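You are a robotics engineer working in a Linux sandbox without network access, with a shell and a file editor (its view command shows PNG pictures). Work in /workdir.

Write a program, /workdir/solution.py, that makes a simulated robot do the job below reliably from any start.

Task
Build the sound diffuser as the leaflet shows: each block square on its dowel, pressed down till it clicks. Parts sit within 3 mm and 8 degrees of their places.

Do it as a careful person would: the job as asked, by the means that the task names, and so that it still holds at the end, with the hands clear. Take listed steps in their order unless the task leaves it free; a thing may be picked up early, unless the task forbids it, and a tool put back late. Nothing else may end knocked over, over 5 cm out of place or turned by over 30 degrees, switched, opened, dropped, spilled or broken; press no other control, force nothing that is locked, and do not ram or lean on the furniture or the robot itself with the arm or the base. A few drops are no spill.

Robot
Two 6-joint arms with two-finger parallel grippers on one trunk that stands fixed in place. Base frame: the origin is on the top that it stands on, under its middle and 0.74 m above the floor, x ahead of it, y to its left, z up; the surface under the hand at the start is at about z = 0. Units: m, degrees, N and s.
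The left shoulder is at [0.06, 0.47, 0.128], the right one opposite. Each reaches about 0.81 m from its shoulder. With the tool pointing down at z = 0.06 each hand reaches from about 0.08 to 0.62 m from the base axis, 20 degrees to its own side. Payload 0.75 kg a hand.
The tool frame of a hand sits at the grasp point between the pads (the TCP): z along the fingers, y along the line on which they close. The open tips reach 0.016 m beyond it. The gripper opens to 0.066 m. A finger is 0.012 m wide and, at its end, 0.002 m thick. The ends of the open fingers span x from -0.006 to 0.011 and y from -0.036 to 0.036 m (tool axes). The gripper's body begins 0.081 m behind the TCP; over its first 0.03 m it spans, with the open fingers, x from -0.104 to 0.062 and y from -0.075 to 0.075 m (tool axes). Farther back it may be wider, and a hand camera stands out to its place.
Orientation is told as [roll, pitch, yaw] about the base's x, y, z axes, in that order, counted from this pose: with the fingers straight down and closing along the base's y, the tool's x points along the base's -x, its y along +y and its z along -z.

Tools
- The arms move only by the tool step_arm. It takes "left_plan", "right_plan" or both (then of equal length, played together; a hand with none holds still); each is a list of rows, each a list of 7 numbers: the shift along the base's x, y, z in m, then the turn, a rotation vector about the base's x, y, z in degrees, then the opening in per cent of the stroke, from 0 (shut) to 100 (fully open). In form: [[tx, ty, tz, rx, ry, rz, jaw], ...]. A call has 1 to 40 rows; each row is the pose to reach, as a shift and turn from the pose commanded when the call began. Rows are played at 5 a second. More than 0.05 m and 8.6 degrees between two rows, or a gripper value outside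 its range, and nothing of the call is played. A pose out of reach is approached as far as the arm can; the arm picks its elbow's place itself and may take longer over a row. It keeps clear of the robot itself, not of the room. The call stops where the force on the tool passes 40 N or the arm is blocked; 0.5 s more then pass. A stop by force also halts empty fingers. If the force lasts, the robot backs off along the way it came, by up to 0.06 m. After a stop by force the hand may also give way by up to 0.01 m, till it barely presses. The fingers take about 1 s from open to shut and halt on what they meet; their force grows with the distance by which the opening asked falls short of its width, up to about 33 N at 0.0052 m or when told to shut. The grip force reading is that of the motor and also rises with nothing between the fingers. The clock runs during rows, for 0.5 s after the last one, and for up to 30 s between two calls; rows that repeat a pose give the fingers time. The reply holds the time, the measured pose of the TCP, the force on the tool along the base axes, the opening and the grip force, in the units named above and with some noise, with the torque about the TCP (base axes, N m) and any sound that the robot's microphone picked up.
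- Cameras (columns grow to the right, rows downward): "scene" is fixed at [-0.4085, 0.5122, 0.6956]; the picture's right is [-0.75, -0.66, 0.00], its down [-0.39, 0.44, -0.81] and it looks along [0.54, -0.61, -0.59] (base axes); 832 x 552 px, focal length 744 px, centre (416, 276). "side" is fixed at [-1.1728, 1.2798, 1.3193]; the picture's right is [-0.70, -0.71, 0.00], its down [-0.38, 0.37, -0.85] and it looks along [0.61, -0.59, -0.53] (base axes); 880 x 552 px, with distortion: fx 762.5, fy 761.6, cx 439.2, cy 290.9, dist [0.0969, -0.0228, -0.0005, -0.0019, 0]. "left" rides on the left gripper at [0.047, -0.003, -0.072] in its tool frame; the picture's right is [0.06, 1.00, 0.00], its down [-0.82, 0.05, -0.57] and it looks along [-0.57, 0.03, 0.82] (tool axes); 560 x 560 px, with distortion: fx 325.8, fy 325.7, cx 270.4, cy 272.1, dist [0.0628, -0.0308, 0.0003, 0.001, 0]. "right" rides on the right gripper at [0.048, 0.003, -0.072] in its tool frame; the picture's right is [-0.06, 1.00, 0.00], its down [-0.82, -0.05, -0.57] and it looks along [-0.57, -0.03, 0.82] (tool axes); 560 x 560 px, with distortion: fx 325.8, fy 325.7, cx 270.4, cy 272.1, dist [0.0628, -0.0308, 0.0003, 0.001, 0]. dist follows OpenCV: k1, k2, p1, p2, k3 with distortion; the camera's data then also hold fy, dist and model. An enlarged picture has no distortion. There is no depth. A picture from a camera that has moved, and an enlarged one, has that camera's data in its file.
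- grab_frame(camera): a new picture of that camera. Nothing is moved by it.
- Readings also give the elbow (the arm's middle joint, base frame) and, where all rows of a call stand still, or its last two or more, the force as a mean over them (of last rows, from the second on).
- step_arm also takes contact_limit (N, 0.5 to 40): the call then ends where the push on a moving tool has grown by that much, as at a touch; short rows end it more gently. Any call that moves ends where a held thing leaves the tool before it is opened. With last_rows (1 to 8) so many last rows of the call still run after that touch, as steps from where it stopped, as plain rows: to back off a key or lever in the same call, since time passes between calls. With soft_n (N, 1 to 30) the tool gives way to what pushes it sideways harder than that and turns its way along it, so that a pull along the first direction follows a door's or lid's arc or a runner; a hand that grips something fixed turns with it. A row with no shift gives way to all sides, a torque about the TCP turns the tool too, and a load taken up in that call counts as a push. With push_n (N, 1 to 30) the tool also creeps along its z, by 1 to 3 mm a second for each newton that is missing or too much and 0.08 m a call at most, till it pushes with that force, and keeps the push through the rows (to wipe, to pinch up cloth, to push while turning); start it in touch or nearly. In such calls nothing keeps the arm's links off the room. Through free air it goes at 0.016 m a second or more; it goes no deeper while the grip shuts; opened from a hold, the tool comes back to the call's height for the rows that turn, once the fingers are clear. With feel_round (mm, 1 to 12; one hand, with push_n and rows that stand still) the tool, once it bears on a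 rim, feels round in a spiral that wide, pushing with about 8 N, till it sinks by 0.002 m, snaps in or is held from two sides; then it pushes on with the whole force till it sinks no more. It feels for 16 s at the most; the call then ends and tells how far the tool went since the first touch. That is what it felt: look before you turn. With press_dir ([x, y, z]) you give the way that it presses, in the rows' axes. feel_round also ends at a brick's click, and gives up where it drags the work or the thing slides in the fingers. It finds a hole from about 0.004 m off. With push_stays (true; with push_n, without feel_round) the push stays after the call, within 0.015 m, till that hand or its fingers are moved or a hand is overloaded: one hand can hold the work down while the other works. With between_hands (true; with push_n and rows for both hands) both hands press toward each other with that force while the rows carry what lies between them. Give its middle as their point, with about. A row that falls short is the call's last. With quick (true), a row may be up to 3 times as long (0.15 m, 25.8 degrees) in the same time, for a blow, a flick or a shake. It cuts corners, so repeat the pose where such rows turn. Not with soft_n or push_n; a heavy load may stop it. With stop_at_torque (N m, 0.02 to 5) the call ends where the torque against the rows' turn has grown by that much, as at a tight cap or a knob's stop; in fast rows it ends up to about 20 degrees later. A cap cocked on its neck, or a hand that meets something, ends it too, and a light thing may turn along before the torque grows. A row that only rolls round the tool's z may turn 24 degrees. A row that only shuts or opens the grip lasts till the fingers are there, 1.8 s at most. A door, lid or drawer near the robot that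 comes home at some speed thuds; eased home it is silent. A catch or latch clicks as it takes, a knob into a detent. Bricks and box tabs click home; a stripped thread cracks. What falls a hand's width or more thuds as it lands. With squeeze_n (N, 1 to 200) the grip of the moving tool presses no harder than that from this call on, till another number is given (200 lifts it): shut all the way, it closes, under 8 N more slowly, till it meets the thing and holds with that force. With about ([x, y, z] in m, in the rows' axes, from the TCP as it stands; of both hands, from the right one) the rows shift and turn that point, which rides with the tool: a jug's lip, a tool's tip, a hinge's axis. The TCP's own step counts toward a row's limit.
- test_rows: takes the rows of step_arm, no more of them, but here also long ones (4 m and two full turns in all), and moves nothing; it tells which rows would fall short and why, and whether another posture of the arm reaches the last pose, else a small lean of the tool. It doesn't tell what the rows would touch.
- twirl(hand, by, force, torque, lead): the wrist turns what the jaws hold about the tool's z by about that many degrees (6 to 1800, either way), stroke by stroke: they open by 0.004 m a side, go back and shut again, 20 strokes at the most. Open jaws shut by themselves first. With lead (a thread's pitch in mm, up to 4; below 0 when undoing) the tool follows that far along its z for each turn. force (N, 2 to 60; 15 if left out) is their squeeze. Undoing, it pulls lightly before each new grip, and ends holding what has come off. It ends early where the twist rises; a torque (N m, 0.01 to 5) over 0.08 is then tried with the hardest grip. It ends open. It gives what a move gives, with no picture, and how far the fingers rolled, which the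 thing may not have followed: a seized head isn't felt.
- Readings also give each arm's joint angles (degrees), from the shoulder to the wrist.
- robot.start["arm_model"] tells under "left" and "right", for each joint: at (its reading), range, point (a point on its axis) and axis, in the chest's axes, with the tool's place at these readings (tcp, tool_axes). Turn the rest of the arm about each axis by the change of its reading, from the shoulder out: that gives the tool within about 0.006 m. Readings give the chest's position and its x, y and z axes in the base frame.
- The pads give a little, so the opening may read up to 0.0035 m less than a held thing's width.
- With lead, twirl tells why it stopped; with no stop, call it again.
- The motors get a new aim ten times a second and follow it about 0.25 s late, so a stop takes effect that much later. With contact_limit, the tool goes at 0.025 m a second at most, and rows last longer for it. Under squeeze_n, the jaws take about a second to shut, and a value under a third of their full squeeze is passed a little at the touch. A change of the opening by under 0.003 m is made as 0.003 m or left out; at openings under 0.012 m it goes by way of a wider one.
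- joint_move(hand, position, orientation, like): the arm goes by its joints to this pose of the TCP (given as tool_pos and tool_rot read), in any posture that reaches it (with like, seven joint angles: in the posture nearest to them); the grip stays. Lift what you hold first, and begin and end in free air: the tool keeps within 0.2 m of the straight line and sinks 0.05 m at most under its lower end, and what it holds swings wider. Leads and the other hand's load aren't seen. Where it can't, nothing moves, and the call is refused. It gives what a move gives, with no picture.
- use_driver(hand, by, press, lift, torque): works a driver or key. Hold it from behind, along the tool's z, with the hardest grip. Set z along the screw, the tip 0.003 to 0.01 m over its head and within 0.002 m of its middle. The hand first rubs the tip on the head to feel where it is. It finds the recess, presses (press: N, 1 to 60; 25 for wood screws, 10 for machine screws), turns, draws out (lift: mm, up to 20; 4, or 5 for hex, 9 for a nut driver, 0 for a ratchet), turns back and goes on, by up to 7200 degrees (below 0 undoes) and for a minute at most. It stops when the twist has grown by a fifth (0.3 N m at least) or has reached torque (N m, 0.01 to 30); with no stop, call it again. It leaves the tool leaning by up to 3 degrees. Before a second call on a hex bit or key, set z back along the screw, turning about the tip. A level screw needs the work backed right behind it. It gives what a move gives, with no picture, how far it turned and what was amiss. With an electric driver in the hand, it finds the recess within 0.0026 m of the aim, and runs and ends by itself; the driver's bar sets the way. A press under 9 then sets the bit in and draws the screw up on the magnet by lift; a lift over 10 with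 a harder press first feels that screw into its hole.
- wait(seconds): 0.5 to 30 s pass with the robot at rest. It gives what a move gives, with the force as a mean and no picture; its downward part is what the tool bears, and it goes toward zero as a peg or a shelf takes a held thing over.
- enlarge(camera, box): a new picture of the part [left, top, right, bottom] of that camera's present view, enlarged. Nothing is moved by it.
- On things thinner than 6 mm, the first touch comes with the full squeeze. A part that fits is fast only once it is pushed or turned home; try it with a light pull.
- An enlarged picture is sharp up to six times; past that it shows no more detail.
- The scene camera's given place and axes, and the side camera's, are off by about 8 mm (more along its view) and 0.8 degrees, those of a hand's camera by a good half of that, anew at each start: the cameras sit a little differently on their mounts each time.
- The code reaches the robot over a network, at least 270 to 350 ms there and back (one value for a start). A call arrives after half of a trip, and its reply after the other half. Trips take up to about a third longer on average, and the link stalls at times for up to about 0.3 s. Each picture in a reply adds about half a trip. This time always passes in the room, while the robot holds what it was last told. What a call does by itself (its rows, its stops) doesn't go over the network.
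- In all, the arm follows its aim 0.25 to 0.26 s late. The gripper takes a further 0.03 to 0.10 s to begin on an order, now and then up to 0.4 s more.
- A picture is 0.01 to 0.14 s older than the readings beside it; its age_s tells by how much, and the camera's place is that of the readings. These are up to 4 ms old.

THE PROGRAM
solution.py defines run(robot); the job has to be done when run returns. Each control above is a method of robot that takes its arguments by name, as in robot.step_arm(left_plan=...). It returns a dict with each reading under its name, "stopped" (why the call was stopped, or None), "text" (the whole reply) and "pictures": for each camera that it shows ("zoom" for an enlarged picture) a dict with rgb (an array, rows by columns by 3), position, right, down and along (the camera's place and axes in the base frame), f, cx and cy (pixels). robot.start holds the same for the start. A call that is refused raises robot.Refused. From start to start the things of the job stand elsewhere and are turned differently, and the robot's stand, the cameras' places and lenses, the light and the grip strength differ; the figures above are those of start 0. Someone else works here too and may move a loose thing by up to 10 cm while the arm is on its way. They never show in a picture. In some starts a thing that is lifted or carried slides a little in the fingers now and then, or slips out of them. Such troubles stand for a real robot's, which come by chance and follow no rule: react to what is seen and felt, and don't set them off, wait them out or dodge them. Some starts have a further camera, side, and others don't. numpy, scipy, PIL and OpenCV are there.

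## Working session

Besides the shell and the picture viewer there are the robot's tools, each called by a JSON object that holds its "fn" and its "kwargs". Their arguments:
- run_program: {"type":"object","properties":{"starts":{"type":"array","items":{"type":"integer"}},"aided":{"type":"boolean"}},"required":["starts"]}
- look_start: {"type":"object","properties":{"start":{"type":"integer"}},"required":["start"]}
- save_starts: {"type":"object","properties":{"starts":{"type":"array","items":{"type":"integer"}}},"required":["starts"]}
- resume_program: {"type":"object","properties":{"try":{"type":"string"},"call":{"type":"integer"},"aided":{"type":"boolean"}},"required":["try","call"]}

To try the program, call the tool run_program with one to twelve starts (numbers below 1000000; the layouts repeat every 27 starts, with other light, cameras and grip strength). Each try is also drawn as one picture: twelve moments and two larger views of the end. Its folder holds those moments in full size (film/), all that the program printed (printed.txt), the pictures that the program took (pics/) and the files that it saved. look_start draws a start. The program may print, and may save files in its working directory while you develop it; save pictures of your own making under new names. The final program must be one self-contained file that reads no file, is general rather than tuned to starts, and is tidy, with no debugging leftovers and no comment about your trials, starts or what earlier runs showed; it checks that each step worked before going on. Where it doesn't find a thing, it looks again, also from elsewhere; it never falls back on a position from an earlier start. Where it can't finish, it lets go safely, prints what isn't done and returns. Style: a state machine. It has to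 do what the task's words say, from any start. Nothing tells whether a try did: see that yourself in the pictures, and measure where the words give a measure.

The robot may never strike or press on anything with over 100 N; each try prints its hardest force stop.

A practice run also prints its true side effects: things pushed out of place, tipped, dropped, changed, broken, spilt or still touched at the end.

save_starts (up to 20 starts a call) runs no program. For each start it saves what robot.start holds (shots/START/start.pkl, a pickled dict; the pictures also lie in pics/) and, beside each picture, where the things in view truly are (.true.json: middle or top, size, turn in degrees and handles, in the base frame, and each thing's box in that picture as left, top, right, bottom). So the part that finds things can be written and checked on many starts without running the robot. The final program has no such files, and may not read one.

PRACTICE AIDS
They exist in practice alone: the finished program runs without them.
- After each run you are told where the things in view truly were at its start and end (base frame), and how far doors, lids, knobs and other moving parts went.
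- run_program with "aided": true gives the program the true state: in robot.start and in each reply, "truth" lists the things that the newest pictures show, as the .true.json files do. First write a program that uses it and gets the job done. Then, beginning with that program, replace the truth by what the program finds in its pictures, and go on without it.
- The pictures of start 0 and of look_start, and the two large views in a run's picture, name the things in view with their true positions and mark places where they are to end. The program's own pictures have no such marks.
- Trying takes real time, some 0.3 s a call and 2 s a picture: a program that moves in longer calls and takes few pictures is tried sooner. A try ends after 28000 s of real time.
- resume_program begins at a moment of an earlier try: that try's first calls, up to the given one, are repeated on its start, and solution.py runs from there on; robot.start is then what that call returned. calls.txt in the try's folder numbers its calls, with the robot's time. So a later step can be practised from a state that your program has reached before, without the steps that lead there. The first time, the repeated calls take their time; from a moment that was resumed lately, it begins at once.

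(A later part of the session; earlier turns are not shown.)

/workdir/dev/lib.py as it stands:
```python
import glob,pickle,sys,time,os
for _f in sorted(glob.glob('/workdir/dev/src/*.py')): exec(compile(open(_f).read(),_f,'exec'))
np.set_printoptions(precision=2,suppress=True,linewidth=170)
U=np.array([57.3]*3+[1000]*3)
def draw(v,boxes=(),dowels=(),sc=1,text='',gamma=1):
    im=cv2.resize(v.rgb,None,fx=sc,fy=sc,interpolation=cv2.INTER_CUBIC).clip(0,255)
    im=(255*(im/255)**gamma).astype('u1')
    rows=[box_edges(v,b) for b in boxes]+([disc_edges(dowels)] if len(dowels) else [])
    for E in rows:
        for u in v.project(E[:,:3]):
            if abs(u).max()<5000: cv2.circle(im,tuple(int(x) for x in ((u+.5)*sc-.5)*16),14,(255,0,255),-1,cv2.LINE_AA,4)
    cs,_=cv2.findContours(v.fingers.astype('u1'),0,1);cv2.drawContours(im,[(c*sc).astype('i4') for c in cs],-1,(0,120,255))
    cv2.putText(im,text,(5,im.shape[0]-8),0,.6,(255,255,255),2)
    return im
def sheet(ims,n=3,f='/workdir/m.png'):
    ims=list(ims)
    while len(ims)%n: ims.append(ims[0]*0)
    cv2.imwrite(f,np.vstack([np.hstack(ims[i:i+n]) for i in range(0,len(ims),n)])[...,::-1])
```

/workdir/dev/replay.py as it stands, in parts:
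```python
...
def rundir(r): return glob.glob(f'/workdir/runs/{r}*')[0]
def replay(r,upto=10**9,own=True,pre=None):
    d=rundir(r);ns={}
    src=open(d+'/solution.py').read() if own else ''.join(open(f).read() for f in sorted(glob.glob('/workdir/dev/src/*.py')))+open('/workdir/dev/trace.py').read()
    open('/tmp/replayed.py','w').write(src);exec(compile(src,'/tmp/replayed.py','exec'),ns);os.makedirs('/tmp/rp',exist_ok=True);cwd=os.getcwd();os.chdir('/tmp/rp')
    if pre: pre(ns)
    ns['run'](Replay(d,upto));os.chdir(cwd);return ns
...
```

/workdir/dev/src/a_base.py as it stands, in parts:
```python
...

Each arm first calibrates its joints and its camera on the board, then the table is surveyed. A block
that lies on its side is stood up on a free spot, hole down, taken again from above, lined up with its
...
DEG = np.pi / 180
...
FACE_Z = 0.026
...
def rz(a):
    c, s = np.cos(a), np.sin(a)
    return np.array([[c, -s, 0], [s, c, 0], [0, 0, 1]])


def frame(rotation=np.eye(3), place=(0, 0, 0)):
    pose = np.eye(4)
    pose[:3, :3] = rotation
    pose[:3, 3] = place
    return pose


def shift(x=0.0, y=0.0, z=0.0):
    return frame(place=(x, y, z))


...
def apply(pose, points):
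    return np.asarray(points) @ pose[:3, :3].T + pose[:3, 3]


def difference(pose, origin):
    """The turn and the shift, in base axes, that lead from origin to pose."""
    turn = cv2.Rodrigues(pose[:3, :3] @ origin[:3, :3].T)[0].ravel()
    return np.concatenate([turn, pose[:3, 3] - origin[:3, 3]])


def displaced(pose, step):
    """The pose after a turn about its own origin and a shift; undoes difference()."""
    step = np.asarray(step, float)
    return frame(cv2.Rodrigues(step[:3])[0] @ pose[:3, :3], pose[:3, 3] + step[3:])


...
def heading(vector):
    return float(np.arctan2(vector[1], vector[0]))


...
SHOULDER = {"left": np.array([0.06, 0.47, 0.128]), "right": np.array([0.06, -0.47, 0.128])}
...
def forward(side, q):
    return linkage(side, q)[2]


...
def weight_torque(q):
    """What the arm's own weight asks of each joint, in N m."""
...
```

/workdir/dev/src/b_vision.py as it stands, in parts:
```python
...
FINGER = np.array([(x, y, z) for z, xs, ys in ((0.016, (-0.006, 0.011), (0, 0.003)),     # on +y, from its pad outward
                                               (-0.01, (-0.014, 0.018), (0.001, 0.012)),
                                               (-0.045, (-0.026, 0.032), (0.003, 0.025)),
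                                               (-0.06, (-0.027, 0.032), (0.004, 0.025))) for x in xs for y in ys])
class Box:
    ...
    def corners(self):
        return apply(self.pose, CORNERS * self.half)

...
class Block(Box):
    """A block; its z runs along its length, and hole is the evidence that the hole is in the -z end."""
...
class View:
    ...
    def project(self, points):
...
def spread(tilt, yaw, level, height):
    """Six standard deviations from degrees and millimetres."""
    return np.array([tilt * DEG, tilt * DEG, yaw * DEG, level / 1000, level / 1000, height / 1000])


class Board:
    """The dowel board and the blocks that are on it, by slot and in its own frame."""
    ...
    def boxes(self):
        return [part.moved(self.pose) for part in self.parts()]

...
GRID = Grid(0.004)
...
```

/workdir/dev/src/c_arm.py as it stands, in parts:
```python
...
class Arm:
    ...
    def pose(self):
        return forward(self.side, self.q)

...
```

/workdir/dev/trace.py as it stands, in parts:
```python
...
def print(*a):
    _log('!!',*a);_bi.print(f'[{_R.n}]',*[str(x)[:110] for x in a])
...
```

{"fn": "run_program", "kwargs": {"starts": [7,16,14,0]}}

```text
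start 7: the program ran to its end; ended at 142 s after 65 calls; force stops 0; side effects: none; picture: runs/014_start7/film.png
truly, at the start (base frame, m): dowel board middle [0.377, 0.038, 0.02], turned -94.0 degrees; cream block middle [0.164, 0.169, 0.015], turned -92.0 degrees; cream block middle [0.234, -0.343, 0.015], turned -63.0 degrees; cream block middle [0.259, 0.291, 0.015], turned 82.0 degrees; cream block middle [0.285, -0.163, 0.015], turned -106.0 degrees; yellow block middle [0.348, -0.197, 0.019], turned -93.0 degrees; yellow block middle [0.159, 0.288, 0.019], turned 37.0 degrees; yellow block middle [0.206, 0.085, 0.019], turned 122.0 degrees; yellow block middle [0.594, 0.381, 0.019], turned 45.0 degrees; red block middle [0.078, 0.088, 0.019], turned -86.0 degrees; red block middle [0.433, -0.425, 0.019], turned -113.0 degrees; red block middle [0.098, -0.083, 0.019], turned -177.0 degrees; red block middle [0.342, 0.227, 0.019], turned -5.0 degrees; teal block middle [0.423, -0.216, 0.019], turned -107.0 degrees; teal block middle [0.375, 0.331, 0.019], turned -153.0 degrees; teal block middle [0.56, -0.174, 0.019], turned 155.0 degrees
truly, at the end (base frame, m): dowel board middle [0.377, 0.038, 0.02], turned -94.0 degrees; cream block middle [0.164, 0.169, 0.015], turned -92.0 degrees; cream block middle [0.234, -0.343, 0.015], turned -63.0 degrees; cream block middle [0.285, -0.163, 0.015], turned -106.0 degrees; yellow block middle [0.348, -0.197, 0.019], turned -93.0 degrees; yellow block middle [0.159, 0.288, 0.019], turned 37.0 degrees; yellow block middle [0.206, 0.085, 0.019], turned 122.0 degrees; yellow block middle [0.594, 0.381, 0.019], turned 45.0 degrees; red block middle [0.078, 0.088, 0.019], turned -86.0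 degrees; red block middle [0.433, -0.425, 0.019], turned -113.0 degrees; red block middle [0.098, -0.083, 0.019], turned -177.0 degrees; red block middle [0.342, 0.227, 0.019], turned -5.0 degrees; teal block middle [0.423, -0.216, 0.019], turned -107.0 degrees; teal block middle [0.375, 0.331, 0.019], turned -153.0 degrees; teal block middle [0.56, -0.174, 0.019], turned 155.0 degrees; teal block middle [0.218, -0.11, 0.019], turned -92.0 degrees
seated 0 cpu 15

start 16: the program ran to its end; ended at 24 s after 10 calls; force stops 0; side effects: none; picture: runs/014_start16/film.png
truly, at the start (base frame, m): dowel board middle [0.195, 0.021, 0.02], turned -17.0 degrees; cream block middle [0.48, 0.113, 0.015], turned -93.0 degrees; cream block middle [0.179, -0.177, 0.015], turned -137.0 degrees; cream block middle [0.225, 0.221, 0.015], turned -99.0 degrees; cream block middle [0.389, -0.107, 0.015], turned -106.0 degrees; yellow block middle [0.047, -0.253, 0.019], turned 67.0 degrees; yellow block middle [0.479, 0.012, 0.019], turned -146.0 degrees; yellow block middle [0.086, -0.171, 0.019], turned 160.0 degrees; yellow block middle [0.331, 0.22, 0.019], turned -62.0 degrees; red block middle [0.269, -0.309, 0.019], turned -103.0 degrees; red block middle [0.51, -0.295, 0.019], turned 94.0 degrees; red block middle [0.187, -0.405, 0.019], turned -69.0 degrees; red block middle [0.427, 0.233, 0.019], turned -74.0 degrees; teal block middle [0.416, -0.216, 0.019], turned 85.0 degrees; teal block middle [0.401, 0.071, 0.019], turned 131.0 degrees; teal block middle [0.526, -0.416, 0.019], turned 104.0 degrees
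truly, at the end (base frame, m): dowel board middle [0.195, 0.021, 0.02], turned -17.0 degrees; cream block middle [0.48, 0.113, 0.015], turned -93.0 degrees; cream block middle [0.179, -0.177, 0.015], turned -137.0 degrees; cream block middle [0.225, 0.221, 0.015], turned -99.0 degrees; cream block middle [0.389, -0.107, 0.015], turned -106.0 degrees; yellow block middle [0.047, -0.253, 0.019], turned 67.0 degrees; yellow block middle [0.479, 0.012, 0.019], turned -146.0 degrees; yellow block middle [0.086, -0.171, 0.019], turned 160.0 degrees; yellow block middle [0.331, 0.22, 0.019], turned -62.0 degrees; red block middle [0.269, -0.309, 0.019], turned -103.0 degrees; red block middle [0.51, -0.295, 0.019], turned 94.0 degrees; red block middle [0.187, -0.405, 0.019], turned -69.0 degrees; red block middle [0.427, 0.233, 0.019], turned -74.0 degrees; teal block middle [0.416, -0.216, 0.019], turned 85.0 degrees; teal block middle [0.401, 0.071, 0.019], turned 131.0 degrees; teal block middle [0.526, -0.416, 0.019], turned 104.0 degrees
[10] study: no free way for the left arm
seated 0 cpu 2

start 14: the program ran to its end; ended at 149 s after 63 calls; force stops 0; side effects: none; picture: runs/014_start14/film.png
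truly, at the start (base frame, m): dowel board middle [0.313, 0.057, 0.02], turned 1.0 degrees; cream block middle [0.428, 0.319, 0.015], turned 174.0 degrees; cream block middle [0.081, 0.041, 0.015], turned 180.0 degrees; cream block middle [0.096, 0.266, 0.015], turned -20.0 degrees; cream block middle [0.148, 0.05, 0.015], turned 152.0 degrees; yellow block middle [0.021, -0.139, 0.019], turned 59.0 degrees; yellow block middle [0.401, 0.231, 0.019], turned -103.0 degrees; yellow block middle [0.071, -0.308, 0.019], turned 77.0 degrees; yellow block middle [0.2, 0.258, 0.019], turned 158.0 degrees; red block middle [0.202, -0.117, 0.019], turned 119.0 degrees; red block middle [0.474, -0.196, 0.019], turned -51.0 degrees; red block middle [0.329, -0.292, 0.019], turned 92.0 degrees; red block middle [0.328, 0.346, 0.019], turned 134.0 degrees; teal block middle [0.449, -0.401, 0.019], turned -178.0 degrees; teal block middle [0.083, 0.141, 0.019], turned 156.0 degrees; teal block middle [0.34, -0.182, 0.019], turned 18.0 degrees
truly, at the end (base frame, m): dowel board middle [0.313, 0.057, 0.02], turned 1.0 degrees; cream block middle [0.428, 0.319, 0.015], turned 174.0 degrees; cream block middle [0.081, 0.041, 0.015], turned 180.0 degrees; cream block middle [0.096, 0.266, 0.015], turned -20.0 degrees; cream block middle [0.148, 0.05, 0.015], turned 152.0 degrees; yellow block middle [0.021, -0.139, 0.019], turned 59.0 degrees; yellow block middle [0.401, 0.231, 0.019], turned -103.0 degrees; yellow block middle [0.071, -0.308, 0.019], turned 77.0 degrees; yellow block middle [0.2, 0.258, 0.019], turned 158.0 degrees; red block middle [0.202, -0.117, 0.019], turned 119.0 degrees; red block middle [0.474, -0.196, 0.019], turned -51.0 degrees; red block middle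 [0.329, -0.292, 0.019], turned 92.0 degrees; red block middle [0.328, 0.346, 0.019], turned 134.0 degrees; teal block middle [0.449, -0.401, 0.019], turned -178.0 degrees; teal block middle [0.083, 0.141, 0.019], turned 156.0 degrees; teal block middle [0.34, -0.182, 0.019], turned 18.0 degrees
seated 0 cpu 15

start 0: the program ran to its end; ended at 147 s after 63 calls; force stops 0; side effects: none; picture: runs/014_start0/film.png
truly, at the start (base frame, m): dowel board middle [0.336, 0.01, 0.02], turned -90.0 degrees; cream block middle [0.392, 0.184, 0.015], turned 127.0 degrees; cream block middle [0.4, -0.17, 0.015], turned -36.0 degrees; cream block middle [0.121, 0.105, 0.015], turned -60.0 degrees; cream block middle [0.046, -0.321, 0.015], turned -71.0 degrees; yellow block middle [0.451, -0.455, 0.019], turned -12.0 degrees; yellow block middle [0.121, 0.025, 0.019], turned 114.0 degrees; yellow block middle [0.289, -0.156, 0.019], turned -35.0 degrees; yellow block middle [0.217, 0.187, 0.019], turned 126.0 degrees; red block middle [0.123, -0.111, 0.019], turned -164.0 degrees; red block middle [0.498, -0.364, 0.019], turned -50.0 degrees; red block middle [0.356, -0.516, 0.019], turned -156.0 degrees; red block middle [0.221, 0.279, 0.019], turned -41.0 degrees; teal block middle [0.484, -0.003, 0.019], turned -93.0 degrees; teal block middle [0.348, 0.27, 0.019], turned -142.0 degrees; teal block middle [0.258, -0.365, 0.019], turned 51.0 degrees
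truly, at the end (base frame, m): dowel board middle [0.336, 0.01, 0.02], turned -90.0 degrees; cream block middle [0.392, 0.184, 0.015], turned 127.0 degrees; cream block middle [0.4, -0.17, 0.015], turned -36.0 degrees; cream block middle [0.121, 0.105, 0.015], turned -60.0 degrees; cream block middle [0.046, -0.321, 0.015], turned -71.0 degrees; yellow block middle [0.451, -0.455, 0.019], turned -12.0 degrees; yellow block middle [0.121, 0.025, 0.019], turned 114.0 degrees; yellow block middle [0.289, -0.156, 0.019], turned -35.0 degrees; yellow block middle [0.217, 0.187, 0.019], turned 126.0 degrees; red block middle [0.123, -0.111, 0.019], turned -164.0 degrees; red block middle [0.498, -0.364, 0.019], turned -50.0 degrees; red block middle [0.356, -0.516, 0.019], turned -156.0 degrees; red block middle [0.221, 0.279, 0.019], turned -41.0 degrees; teal block middle [0.484, -0.003, 0.019], turned -93.0 degrees; teal block middle [0.348, 0.27, 0.019], turned -142.0 degrees; teal block middle [0.258, -0.365, 0.019], turned 51.0 degrees
seated 0 cpu 16
```

```bash
cd /workdir; for d in runs/014*; do echo $d; head -3 $d/trace.txt; done; cat runs/014_start7/trace.txt | tail -n +4
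```

```text
runs/014_start0
[63 147] left [ 0.9 -0.2 -0.  -3.  -0.2  3.3] [-0.1 -0.1  0.2  0.3 -1.7 -6. ]
[63 147] right [-0.9 -0.2  0.5  1.4  0.3 -2.1] [-0.6 -0.1 -0.2 -0.6  3.7 -2.4]
[63 147] board [325.6   8.5  26. ] -90.19 blocks 20
runs/014_start14
[63 148] left [ 0.7 -0.1  0.3 -1.4 -1.1  2.4] [ 0.1 -0.5  0.1  1.  -1.4 -0.9]
[63 148] right [-0.8  0.  -0.2  1.8 -0.1  3.9] [  0.3   0.4   0.1   4.    5.3 -14.5]
[63 148] board [316.4  46.3  26. ] 0.62 blocks 20
runs/014_start16
[10 24] !! study: no free way for the left arm
runs/014_start7
[65 142] left [-0.8  0.3  0.1  0.4 -1.1  1.7] [ 0.2 -0.2  0.1  0.4  4.1 -1.4]
[65 142] right [-0.2  0.2 -0.3 -1.5  2.8 -0.5] [-0.1  0.5 -0.1  4.3  2.3 -0.7]
[65 142] board [363.1  33.7  26. ] -95.13 blocks 20
[65 142]    yellow [205  81  19] z[-0.51  0.86 -0.  ] yaw121 h3.7
[65 142]    yellow [161 288  18] z[0.81 0.59 0.  ] yaw36 h0.4
[65 142]    red [344 222  17] z[ 1.  -0.1  0. ] yaw-6 h0.7
[65 142]    red [78 87 17] z[-0.04  1.    0.  ] yaw92 h0.0
[65 142]    red [ 92 -82  18] z[ 1.    0.03 -0.  ] yaw2 h0.0
[65 142]    brown [ 349 -363   17] z[-0.18 -0.98  0.  ] yaw-100 h0.4
[65 142]    teal [ 214 -112   18] z[-0.06 -1.    0.  ] yaw-93 h2.4
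[65 142]    brown [471 350  17] z[0.04 1.   0.  ] yaw88 h3.8
[65 142]    yellow [ 343 -202   18] z[-0.07 -1.    0.  ] yaw-94 h1.0
[65 142]    teal [ 556 -181   18] z[-0.9   0.44 -0.  ] yaw154 h3.0
[65 142]    brown [ 543 -346   18] z[ 0.45 -0.89  0.  ] yaw-63 h1.5
[65 142]    cream [261 287  15] z[-0. -0.  1.] yaw81 h2.1
[65 142]    cream [ 227 -346   14] z[0. 0. 1.] yaw26 h1.5
[65 142]    cream [ 280 -166   14] z[-0.  0.  1.] yaw73 h2.9
[65 142]    cream [163 168  14] z[0. 0. 1.] yaw-3 h4.6
[65 142]    teal [378 330  17] z[-0.9  -0.43 -0.  ] yaw-154 h2.5
[65 142]    brown [ 143 -317   17] z[-0.14  0.99 -0.  ] yaw98 h1.1
[65 142]    teal [ 418 -225   16] z[ 0.31  0.95 -0.  ] yaw72 h0.0
[65 142]    red [ 426 -433   17] z[-0.4  -0.92  0.  ] yaw-114 h0.3
[65 142]    yellow [596 374  17] z[0.72 0.69 0.  ] yaw44 h2.1
```

```bash
cd /workdir/dev; cat > t5.py <<'EOF'
from lib import *
from replay import *
for r in sys.argv[1:]:
    S={}
    def pre(ns):
        f=ns['calibrate']
        def g(arms,board,s): e=f(arms,board,s);S.update(arms=arms,board=board,s=s,e=e);return e
        ns['calibrate']=g
        def fb(self,views): S['views']=views;raise SystemExit
        ns['World'].find_blocks=fb
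    ns=replay(r,pre=pre)
    print(r,S['e'])
    for v,seen in S['s']: print(v.side,v.reading/DEG,difference(v.pose@seen,S['board'].pose)*U)
    pickle.dump(([(v.side,v.reading,seen) for v,seen in S['s']],{k:a.given_mount for k,a in S['arms'].items()},S['board'].pose),open(f'/tmp/cal_{r}.pkl','wb'))
EOF
python3 t5.py 014_start14 014_start7 014_start0 | cut -c1-150 | head -36
```

```text
seated 0 cpu 9
014_start14 [1.92 2.33 1.9  3.02 3.15 1.42 2.39 3.51 1.33 0.35 2.08 1.59 3.48 4.39 2.29 2.26]
left [-29.18 -13.64 118.86 -34.76  60.97  74.29] [ 0.07 -0.14 -0.05  0.    0.32 -0.65]
left [-54.26 -54.55 147.77  -3.38  49.05   6.88] [ 0.03 -0.12  0.16 -0.33 -0.27 -0.52]
left [-68.69   0.58 104.98  23.78  60.05  41.13] [-0.1   0.12  0.06  0.06 -0.3   0.62]
left [-76.1   35.62  52.48  26.69  94.93 161.91] [ 0.34  0.19  0.01 -0.42  0.08  0.56]
left [-32.71  33.57  48.77 -21.58 113.51  51.25] [-0.24  0.31 -0.09  0.31  0.12 -0.63]
left [ -42.65   37.02   50.74  -23.86   96.7  -165.31] [-0.07  0.07  0.    0.03  0.36  0.44]
left [ -92.37   35.56   54.46   35.2    99.31 -146.3 ] [ 0.03  0.32  0.07 -0.18 -0.22  0.21]
left [ -98.78  -28.15  125.02   31.25   64.01 -104.28] [-0.28  0.18  0.01  0.57 -0.79 -0.6 ]
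right [ 28.24 -13.32 118.54  35.17  61.48 -75.2 ] [-0.12  0.09  0.03 -0.27  0.18  0.11]
right [ 60.44   2.93  80.04  -4.96  71.65 -95.73] [-0.01  0.   -0.02 -0.09  0.01  0.08]
right [46.9  14.76 63.66 23.57 98.46 18.26] [ 0.26  0.08  0.04 -0.26 -0.17  0.26]
right [ 74.     7.88  86.21  -3.26  60.75 100.83] [ 0.06 -0.19  0.01 -0.11 -0.28 -0.2 ]
right [ 88.07  25.88  45.14 -20.    91.04 141.3 ] [-0.37 -0.34 -0.02 -0.02  0.33 -0.19]
right [ 86.39  23.92  48.18 -28.64 109.11 -17.87] [ 0.2  -0.45 -0.05  0.36  0.9  -0.8 ]
right [ 77.99  -7.66 117.9  -30.37  43.8    5.35] [-0.26 -0.14 -0.11  0.07 -0.03 -0.14]
right [  47.8    44.09   26.46   20.52   96.97 -162.95] [ 0.11 -0.01 -0.03  0.36 -0.13  0.94]
seated 0 cpu 18
014_start7 [2.77 1.21 2.22 1.14 1.92 1.72 2.6  2.82 2.22 1.62 2.06 1.79 3.45 1.44 2.75 1.98]
left [-30.24   1.9  102.22 -35.93  78.4   98.14] [-0.26  0.15 -0.04  0.73  0.11 -0.01]
left [-57.73 -20.98 127.51  13.11  41.65  18.24] [-0.02 -0.04  0.1   0.01  0.18  0.21]
left [-33.29 -48.   150.52 -36.18  43.19  24.31] [-0.05  0.03 -0.05  0.26 -0.51 -0.79]
left [ -67.12    8.86   93.     13.04   56.77 -135.15] [-0.    0.06 -0.05 -0.32  0.11  0.21]
left [ -56.03   41.12   34.06   -3.36  101.63 -148.7 ] [ 0.03  0.22 -0.03 -0.12  0.46  0.  ]
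left [-75.65   4.68  72.32  25.27 100.6   18.83] [-0.23 -0.08  0.02 -0.11  0.21  0.08]
left [-54.56  44.1   28.27   1.56 103.51 153.95] [-0.04  0.33  0.01 -0.11  0.53 -0.11]
left [-107.28  -20.37  134.72   51.52   60.99 -124.99] [-0.14  0.25 -0.15 -0.17 -0.57  0.06]
right [ 29.21 -13.97 119.13  34.79  61.2  -74.43] [-0.11 -0.04 -0.01  0.75 -0.34  0.04]
right [ 32.11  15.15  81.76  36.4   73.32 -39.77] [-0.04  0.08  0.09 -0.23 -0.31  0.35]
right [ 36.59  35.96  39.6   29.19 101.44 -18.34] [ 0.01  0.16  0.16 -0.12  0.02  0.31]
right [ 55.15  20.33  72.78  -1.13  59.05 -95.19] [ 0.2  -0.01 -0.02 -0.41 -0.23  0.06]
right [ 73.21  32.3   40.51 -24.2   99.87 -24.49] [ 0.26 -0.42 -0.01 -0.07  0.04 -0.52]
right [ 75.23  43.76  35.73 -22.59  86.07 131.32] [-0.03 -0.16  0.03 -0.33 -0.08 -0.13]
right [60.89  4.45 87.98  5.8  58.52 58.11] [ 0.36 -0.14  0.06  0.19 -0.05 -0.33]
right [ 97.71  -7.1  118.02 -48.43  61.1   67.99] [ 0.09 -0.11 -0.07  0.38  0.38 -0.39]
```

```bash
cd /workdir/dev; cat > t6.py <<'EOF'
from lib import *
TR={'014_start14':(.3132,.046,1),'014_start7':(.366,.0388,-94),'014_start0':(.325,.010,-90)}
def fit(r,flex,back,tl,basem,show=True):
    S,given,B=pickle.load(open(f'/tmp/cal_{r}.pkl','rb'));sides=['left','right']
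    one=[*np.full(6,2*DEG),*spread(.5,.5,4,4),*(np.array([0,.05,.1,.2,.2,.2])*DEG*flex+1e-9),*np.full(6,back*DEG+1e-9),*spread(1e-6,1e-6,tl+1e-6,tl+1e-6),*(spread(.5,.5,2,2)*basem+1e-9)]
    doubt=np.array([1,1,1,*one,*one]);tq=[weight_torque(q) for s,q,_ in S]
    def res(x):
        y=x*doubt;P=frame(rz(heading(B[:3,0])+y[2]),(*(B[:2,3]+y[:2]),FACE_Z));o=[];p=dict(zip(sides,y[3:].reshape(2,-1)))
        for (s,q,seen),t in zip(S,tq):
            a=p[s];T=forward(s,q+a[:6]+a[12:18]*t+a[18:24]*np.tanh(t/.1));T=displaced(frame(place=SHOULDER[s]),a[30:36])@shift(*-SHOULDER[s])@T
            o.append(difference(T@displaced(given[s],a[6:12]+a[24:30])@seen,P))
        res.o=np.array(o);res.P=P;res.p=p
        return np.r_[(res.o/spread(.15,.1,.4,.5)).ravel(),x]
    s=least_squares(res,np.zeros(len(doubt)),loss='soft_l1',f_scale=2);res(s.x)
    print(r[4:],(flex,back,tl,basem),'cost %.0f'%s.cost,res.o.std(0)*U,'board',(res.P[:2,3]-TR[r][:2])*1e3,round(heading(res.P[:3,0])/DEG-TR[r][2],1),'cam',*[res.p[k][9:12]*1e3 for k in sides])
    if flex and show: print('      k',*[res.p[k][13:18]/DEG for k in sides],'bl',*[res.p[k][19:24]/DEG for k in sides])
for m in[(0,0,0,0),(1,0,0,0),(1,.3,0,0),(0,0,0,1)]:
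    for r in TR: fit(r,*m)
EOF
python3 t6.py
```

```text
start14 (0, 0, 0, 0) cost 54 [0.19 0.21 0.06 0.27 0.37 0.5 ] board [3.2  0.25] -0.4 cam [ 1.04 -1.43 -0.94] [  3.97   5.31 -14.49]
start7 (0, 0, 0, 0) cost 37 [0.16 0.18 0.07 0.34 0.32 0.3 ] board [-2.88 -5.1 ] -1.1 cam [ 0.35  4.14 -1.42] [ 4.3   2.34 -0.65]
start0 (0, 0, 0, 0) cost 32 [0.15 0.1  0.06 0.26 0.3  0.44] board [ 0.56 -1.45] -0.2 cam [ 0.33 -1.73 -5.98] [-0.55  3.65 -2.36]
start14 (1, 0, 0, 0) cost 48 [0.18 0.18 0.06 0.28 0.3  0.48] board [ 2.52 -0.37] -0.4 cam [ 1.01 -1.58 -1.19] [  3.88   5.38 -14.26]
      k [ 0.01 -0.03 -0.18  0.03  0.05] [ 0.03 -0.03  0.19 -0.13  0.06] bl [ 0.  0. -0. -0.  0.] [ 0.  0.  0. -0.  0.]
start7 (1, 0, 0, 0) cost 37 [0.15 0.17 0.07 0.34 0.32 0.32] board [-2.7  -5.22] -1.1 cam [ 0.4   4.2  -1.44] [ 4.3   2.33 -0.6 ]
      k [-0.01 -0.01 -0.02 -0.1   0.04] [-0.   -0.01  0.02  0.04  0.07] bl [ 0.  0.  0. -0.  0.] [ 0.  0.  0. -0. -0.]
start0 (1, 0, 0, 0) cost 28 [0.13 0.11 0.04 0.25 0.27 0.35] board [-0.38 -1.45] -0.2 cam [ 0.34 -1.89 -6.2 ] [-0.59  3.82 -2.38]
      k [ 0.02 -0.01 -0.   -0.06  0.01] [ 0.03  0.    0.03 -0.01  0.06] bl [ 0.  0. -0.  0.  0.] [-0.  0. -0. -0.  0.]
start14 (1, 0.3, 0, 0) cost 45 [0.17 0.16 0.05 0.3  0.3  0.48] board [ 2.61 -0.81] -0.4 cam [ 0.89 -1.56 -1.14] [  3.74   5.37 -14.21]
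      k [-0.   -0.02 -0.15 -0.08  0.  ] [ 0.03 -0.02  0.09 -0.08  0.  ] bl [ 0.08  0.01 -0.04  0.05  0.09] [-0.01  0.    0.05 -0.17  0.09]
start7 (1, 0.3, 0, 0) cost 34 [0.15 0.17 0.05 0.33 0.31 0.31] board [-2.55 -5.17] -1.2 cam [ 0.34  4.3  -1.54] [ 4.16  2.26 -0.5 ]
      k [-0.01 -0.01  0.02 -0.03  0.01] [-0.   -0.01 -0.02  0.05  0.01] bl [ 0.01  0.   -0.04 -0.04  0.12] [ 0.01 -0.01  0.02 -0.03  0.13]
start0 (1, 0.3, 0, 0) cost 27 [0.13 0.1  0.04 0.26 0.25 0.36] board [-0.45 -1.5 ] -0.2 cam [ 0.32 -1.87 -6.19] [-0.7   3.84 -2.32]
      k [ 0.02 -0.01 -0.04 -0.07  0.  ] [ 0.03  0.01 -0.01  0.03  0.01] bl [-0.01  0.    0.01  0.01  0.03] [-0.01  0.01  0.02 -0.04  0.12]
start14 (0, 0, 0, 1) cost 34 [0.17 0.1  0.05 0.16 0.25 0.39] board [1.8  0.29] -0.2 cam [ 1.15 -2.44 -0.53] [  4.05   5.41 -13.11]
start7 (0, 0, 0, 1) cost 26 [0.12 0.12 0.07 0.27 0.29 0.24] board [-2.02 -5.13] -0.9 cam [ 0.23  4.06 -1.37] [ 4.51  1.86 -0.38]
start0 (0, 0, 0, 1) cost 21 [0.11 0.08 0.03 0.19 0.25 0.29] board [-1.19 -1.23] -0.3 cam [ 0.2  -2.31 -5.6 ] [-0.72  4.13 -1.17]
```

```bash
cd /workdir/dev; cat > hm.py <<'EOF'
from lib import *
from replay import rundir
def hmap(heights,boxes,sc=2):
    im=cv2.applyColorMap(np.uint8(np.sqrt(np.clip(heights/.3,0,1))*255),cv2.COLORMAP_VIRIDIS)[...,::-1].copy();im[heights>.9]=90
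    im=cv2.resize(im,None,fx=sc,fy=sc,interpolation=0)
    col=dict(cream=(255,240,200),yellow=(255,200,0),red=(255,40,40),teal=(0,220,220),brown=(160,90,40),wood=(220,170,110),brass=(255,255,0))
    for b in boxes:
        c=(b.corners()[:,1::-1]-GRID.low[::-1])/GRID.cell*sc+sc/2;cv2.polylines(im,[cv2.convexHull(c.astype('i4'))],True,col[b.colour],1)
    return im[::-1,::-1].copy()
if __name__=='__main__':
    ims=[]
    for r in sys.argv[1:]:
        bl,B,h=pickle.load(open(rundir(r)+'/world.pkl','rb'));ims.append(hmap(h,[Block(c,p) for c,p,_ in bl]+Board(B).boxes()))
    sheet(ims,2)
EOF
python3 hm.py 014_start7 014_start14 014_start0; cat > t7.py <<'EOF'
from lib import *
from replay import *
S={}
def pre(ns):
    def fb(self,views): S['views']=views;S['w']=self;raise SystemExit
    ns['World'].find_blocks=fb
ns=replay('014_start14',pre=pre)
v=[v for v in S['views'] if v.side=='right'][9];im=draw(v,S['w'].board.boxes())
for s in(-1,1):
    for u in v.project(apply(v.tool,(FINGER[:4]+Y*v.gap/2)*[1,s,1])): cv2.circle(im,tuple(map(int,u)),2,(255,255,0),-1)
m=cv2.imread('/workdir/m.png')[...,::-1].copy();m[-460:,-780:-220]=im[100:];sheet([m],1)
EOF
python3 t7.py
```

```text
seated 0 cpu 9
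```

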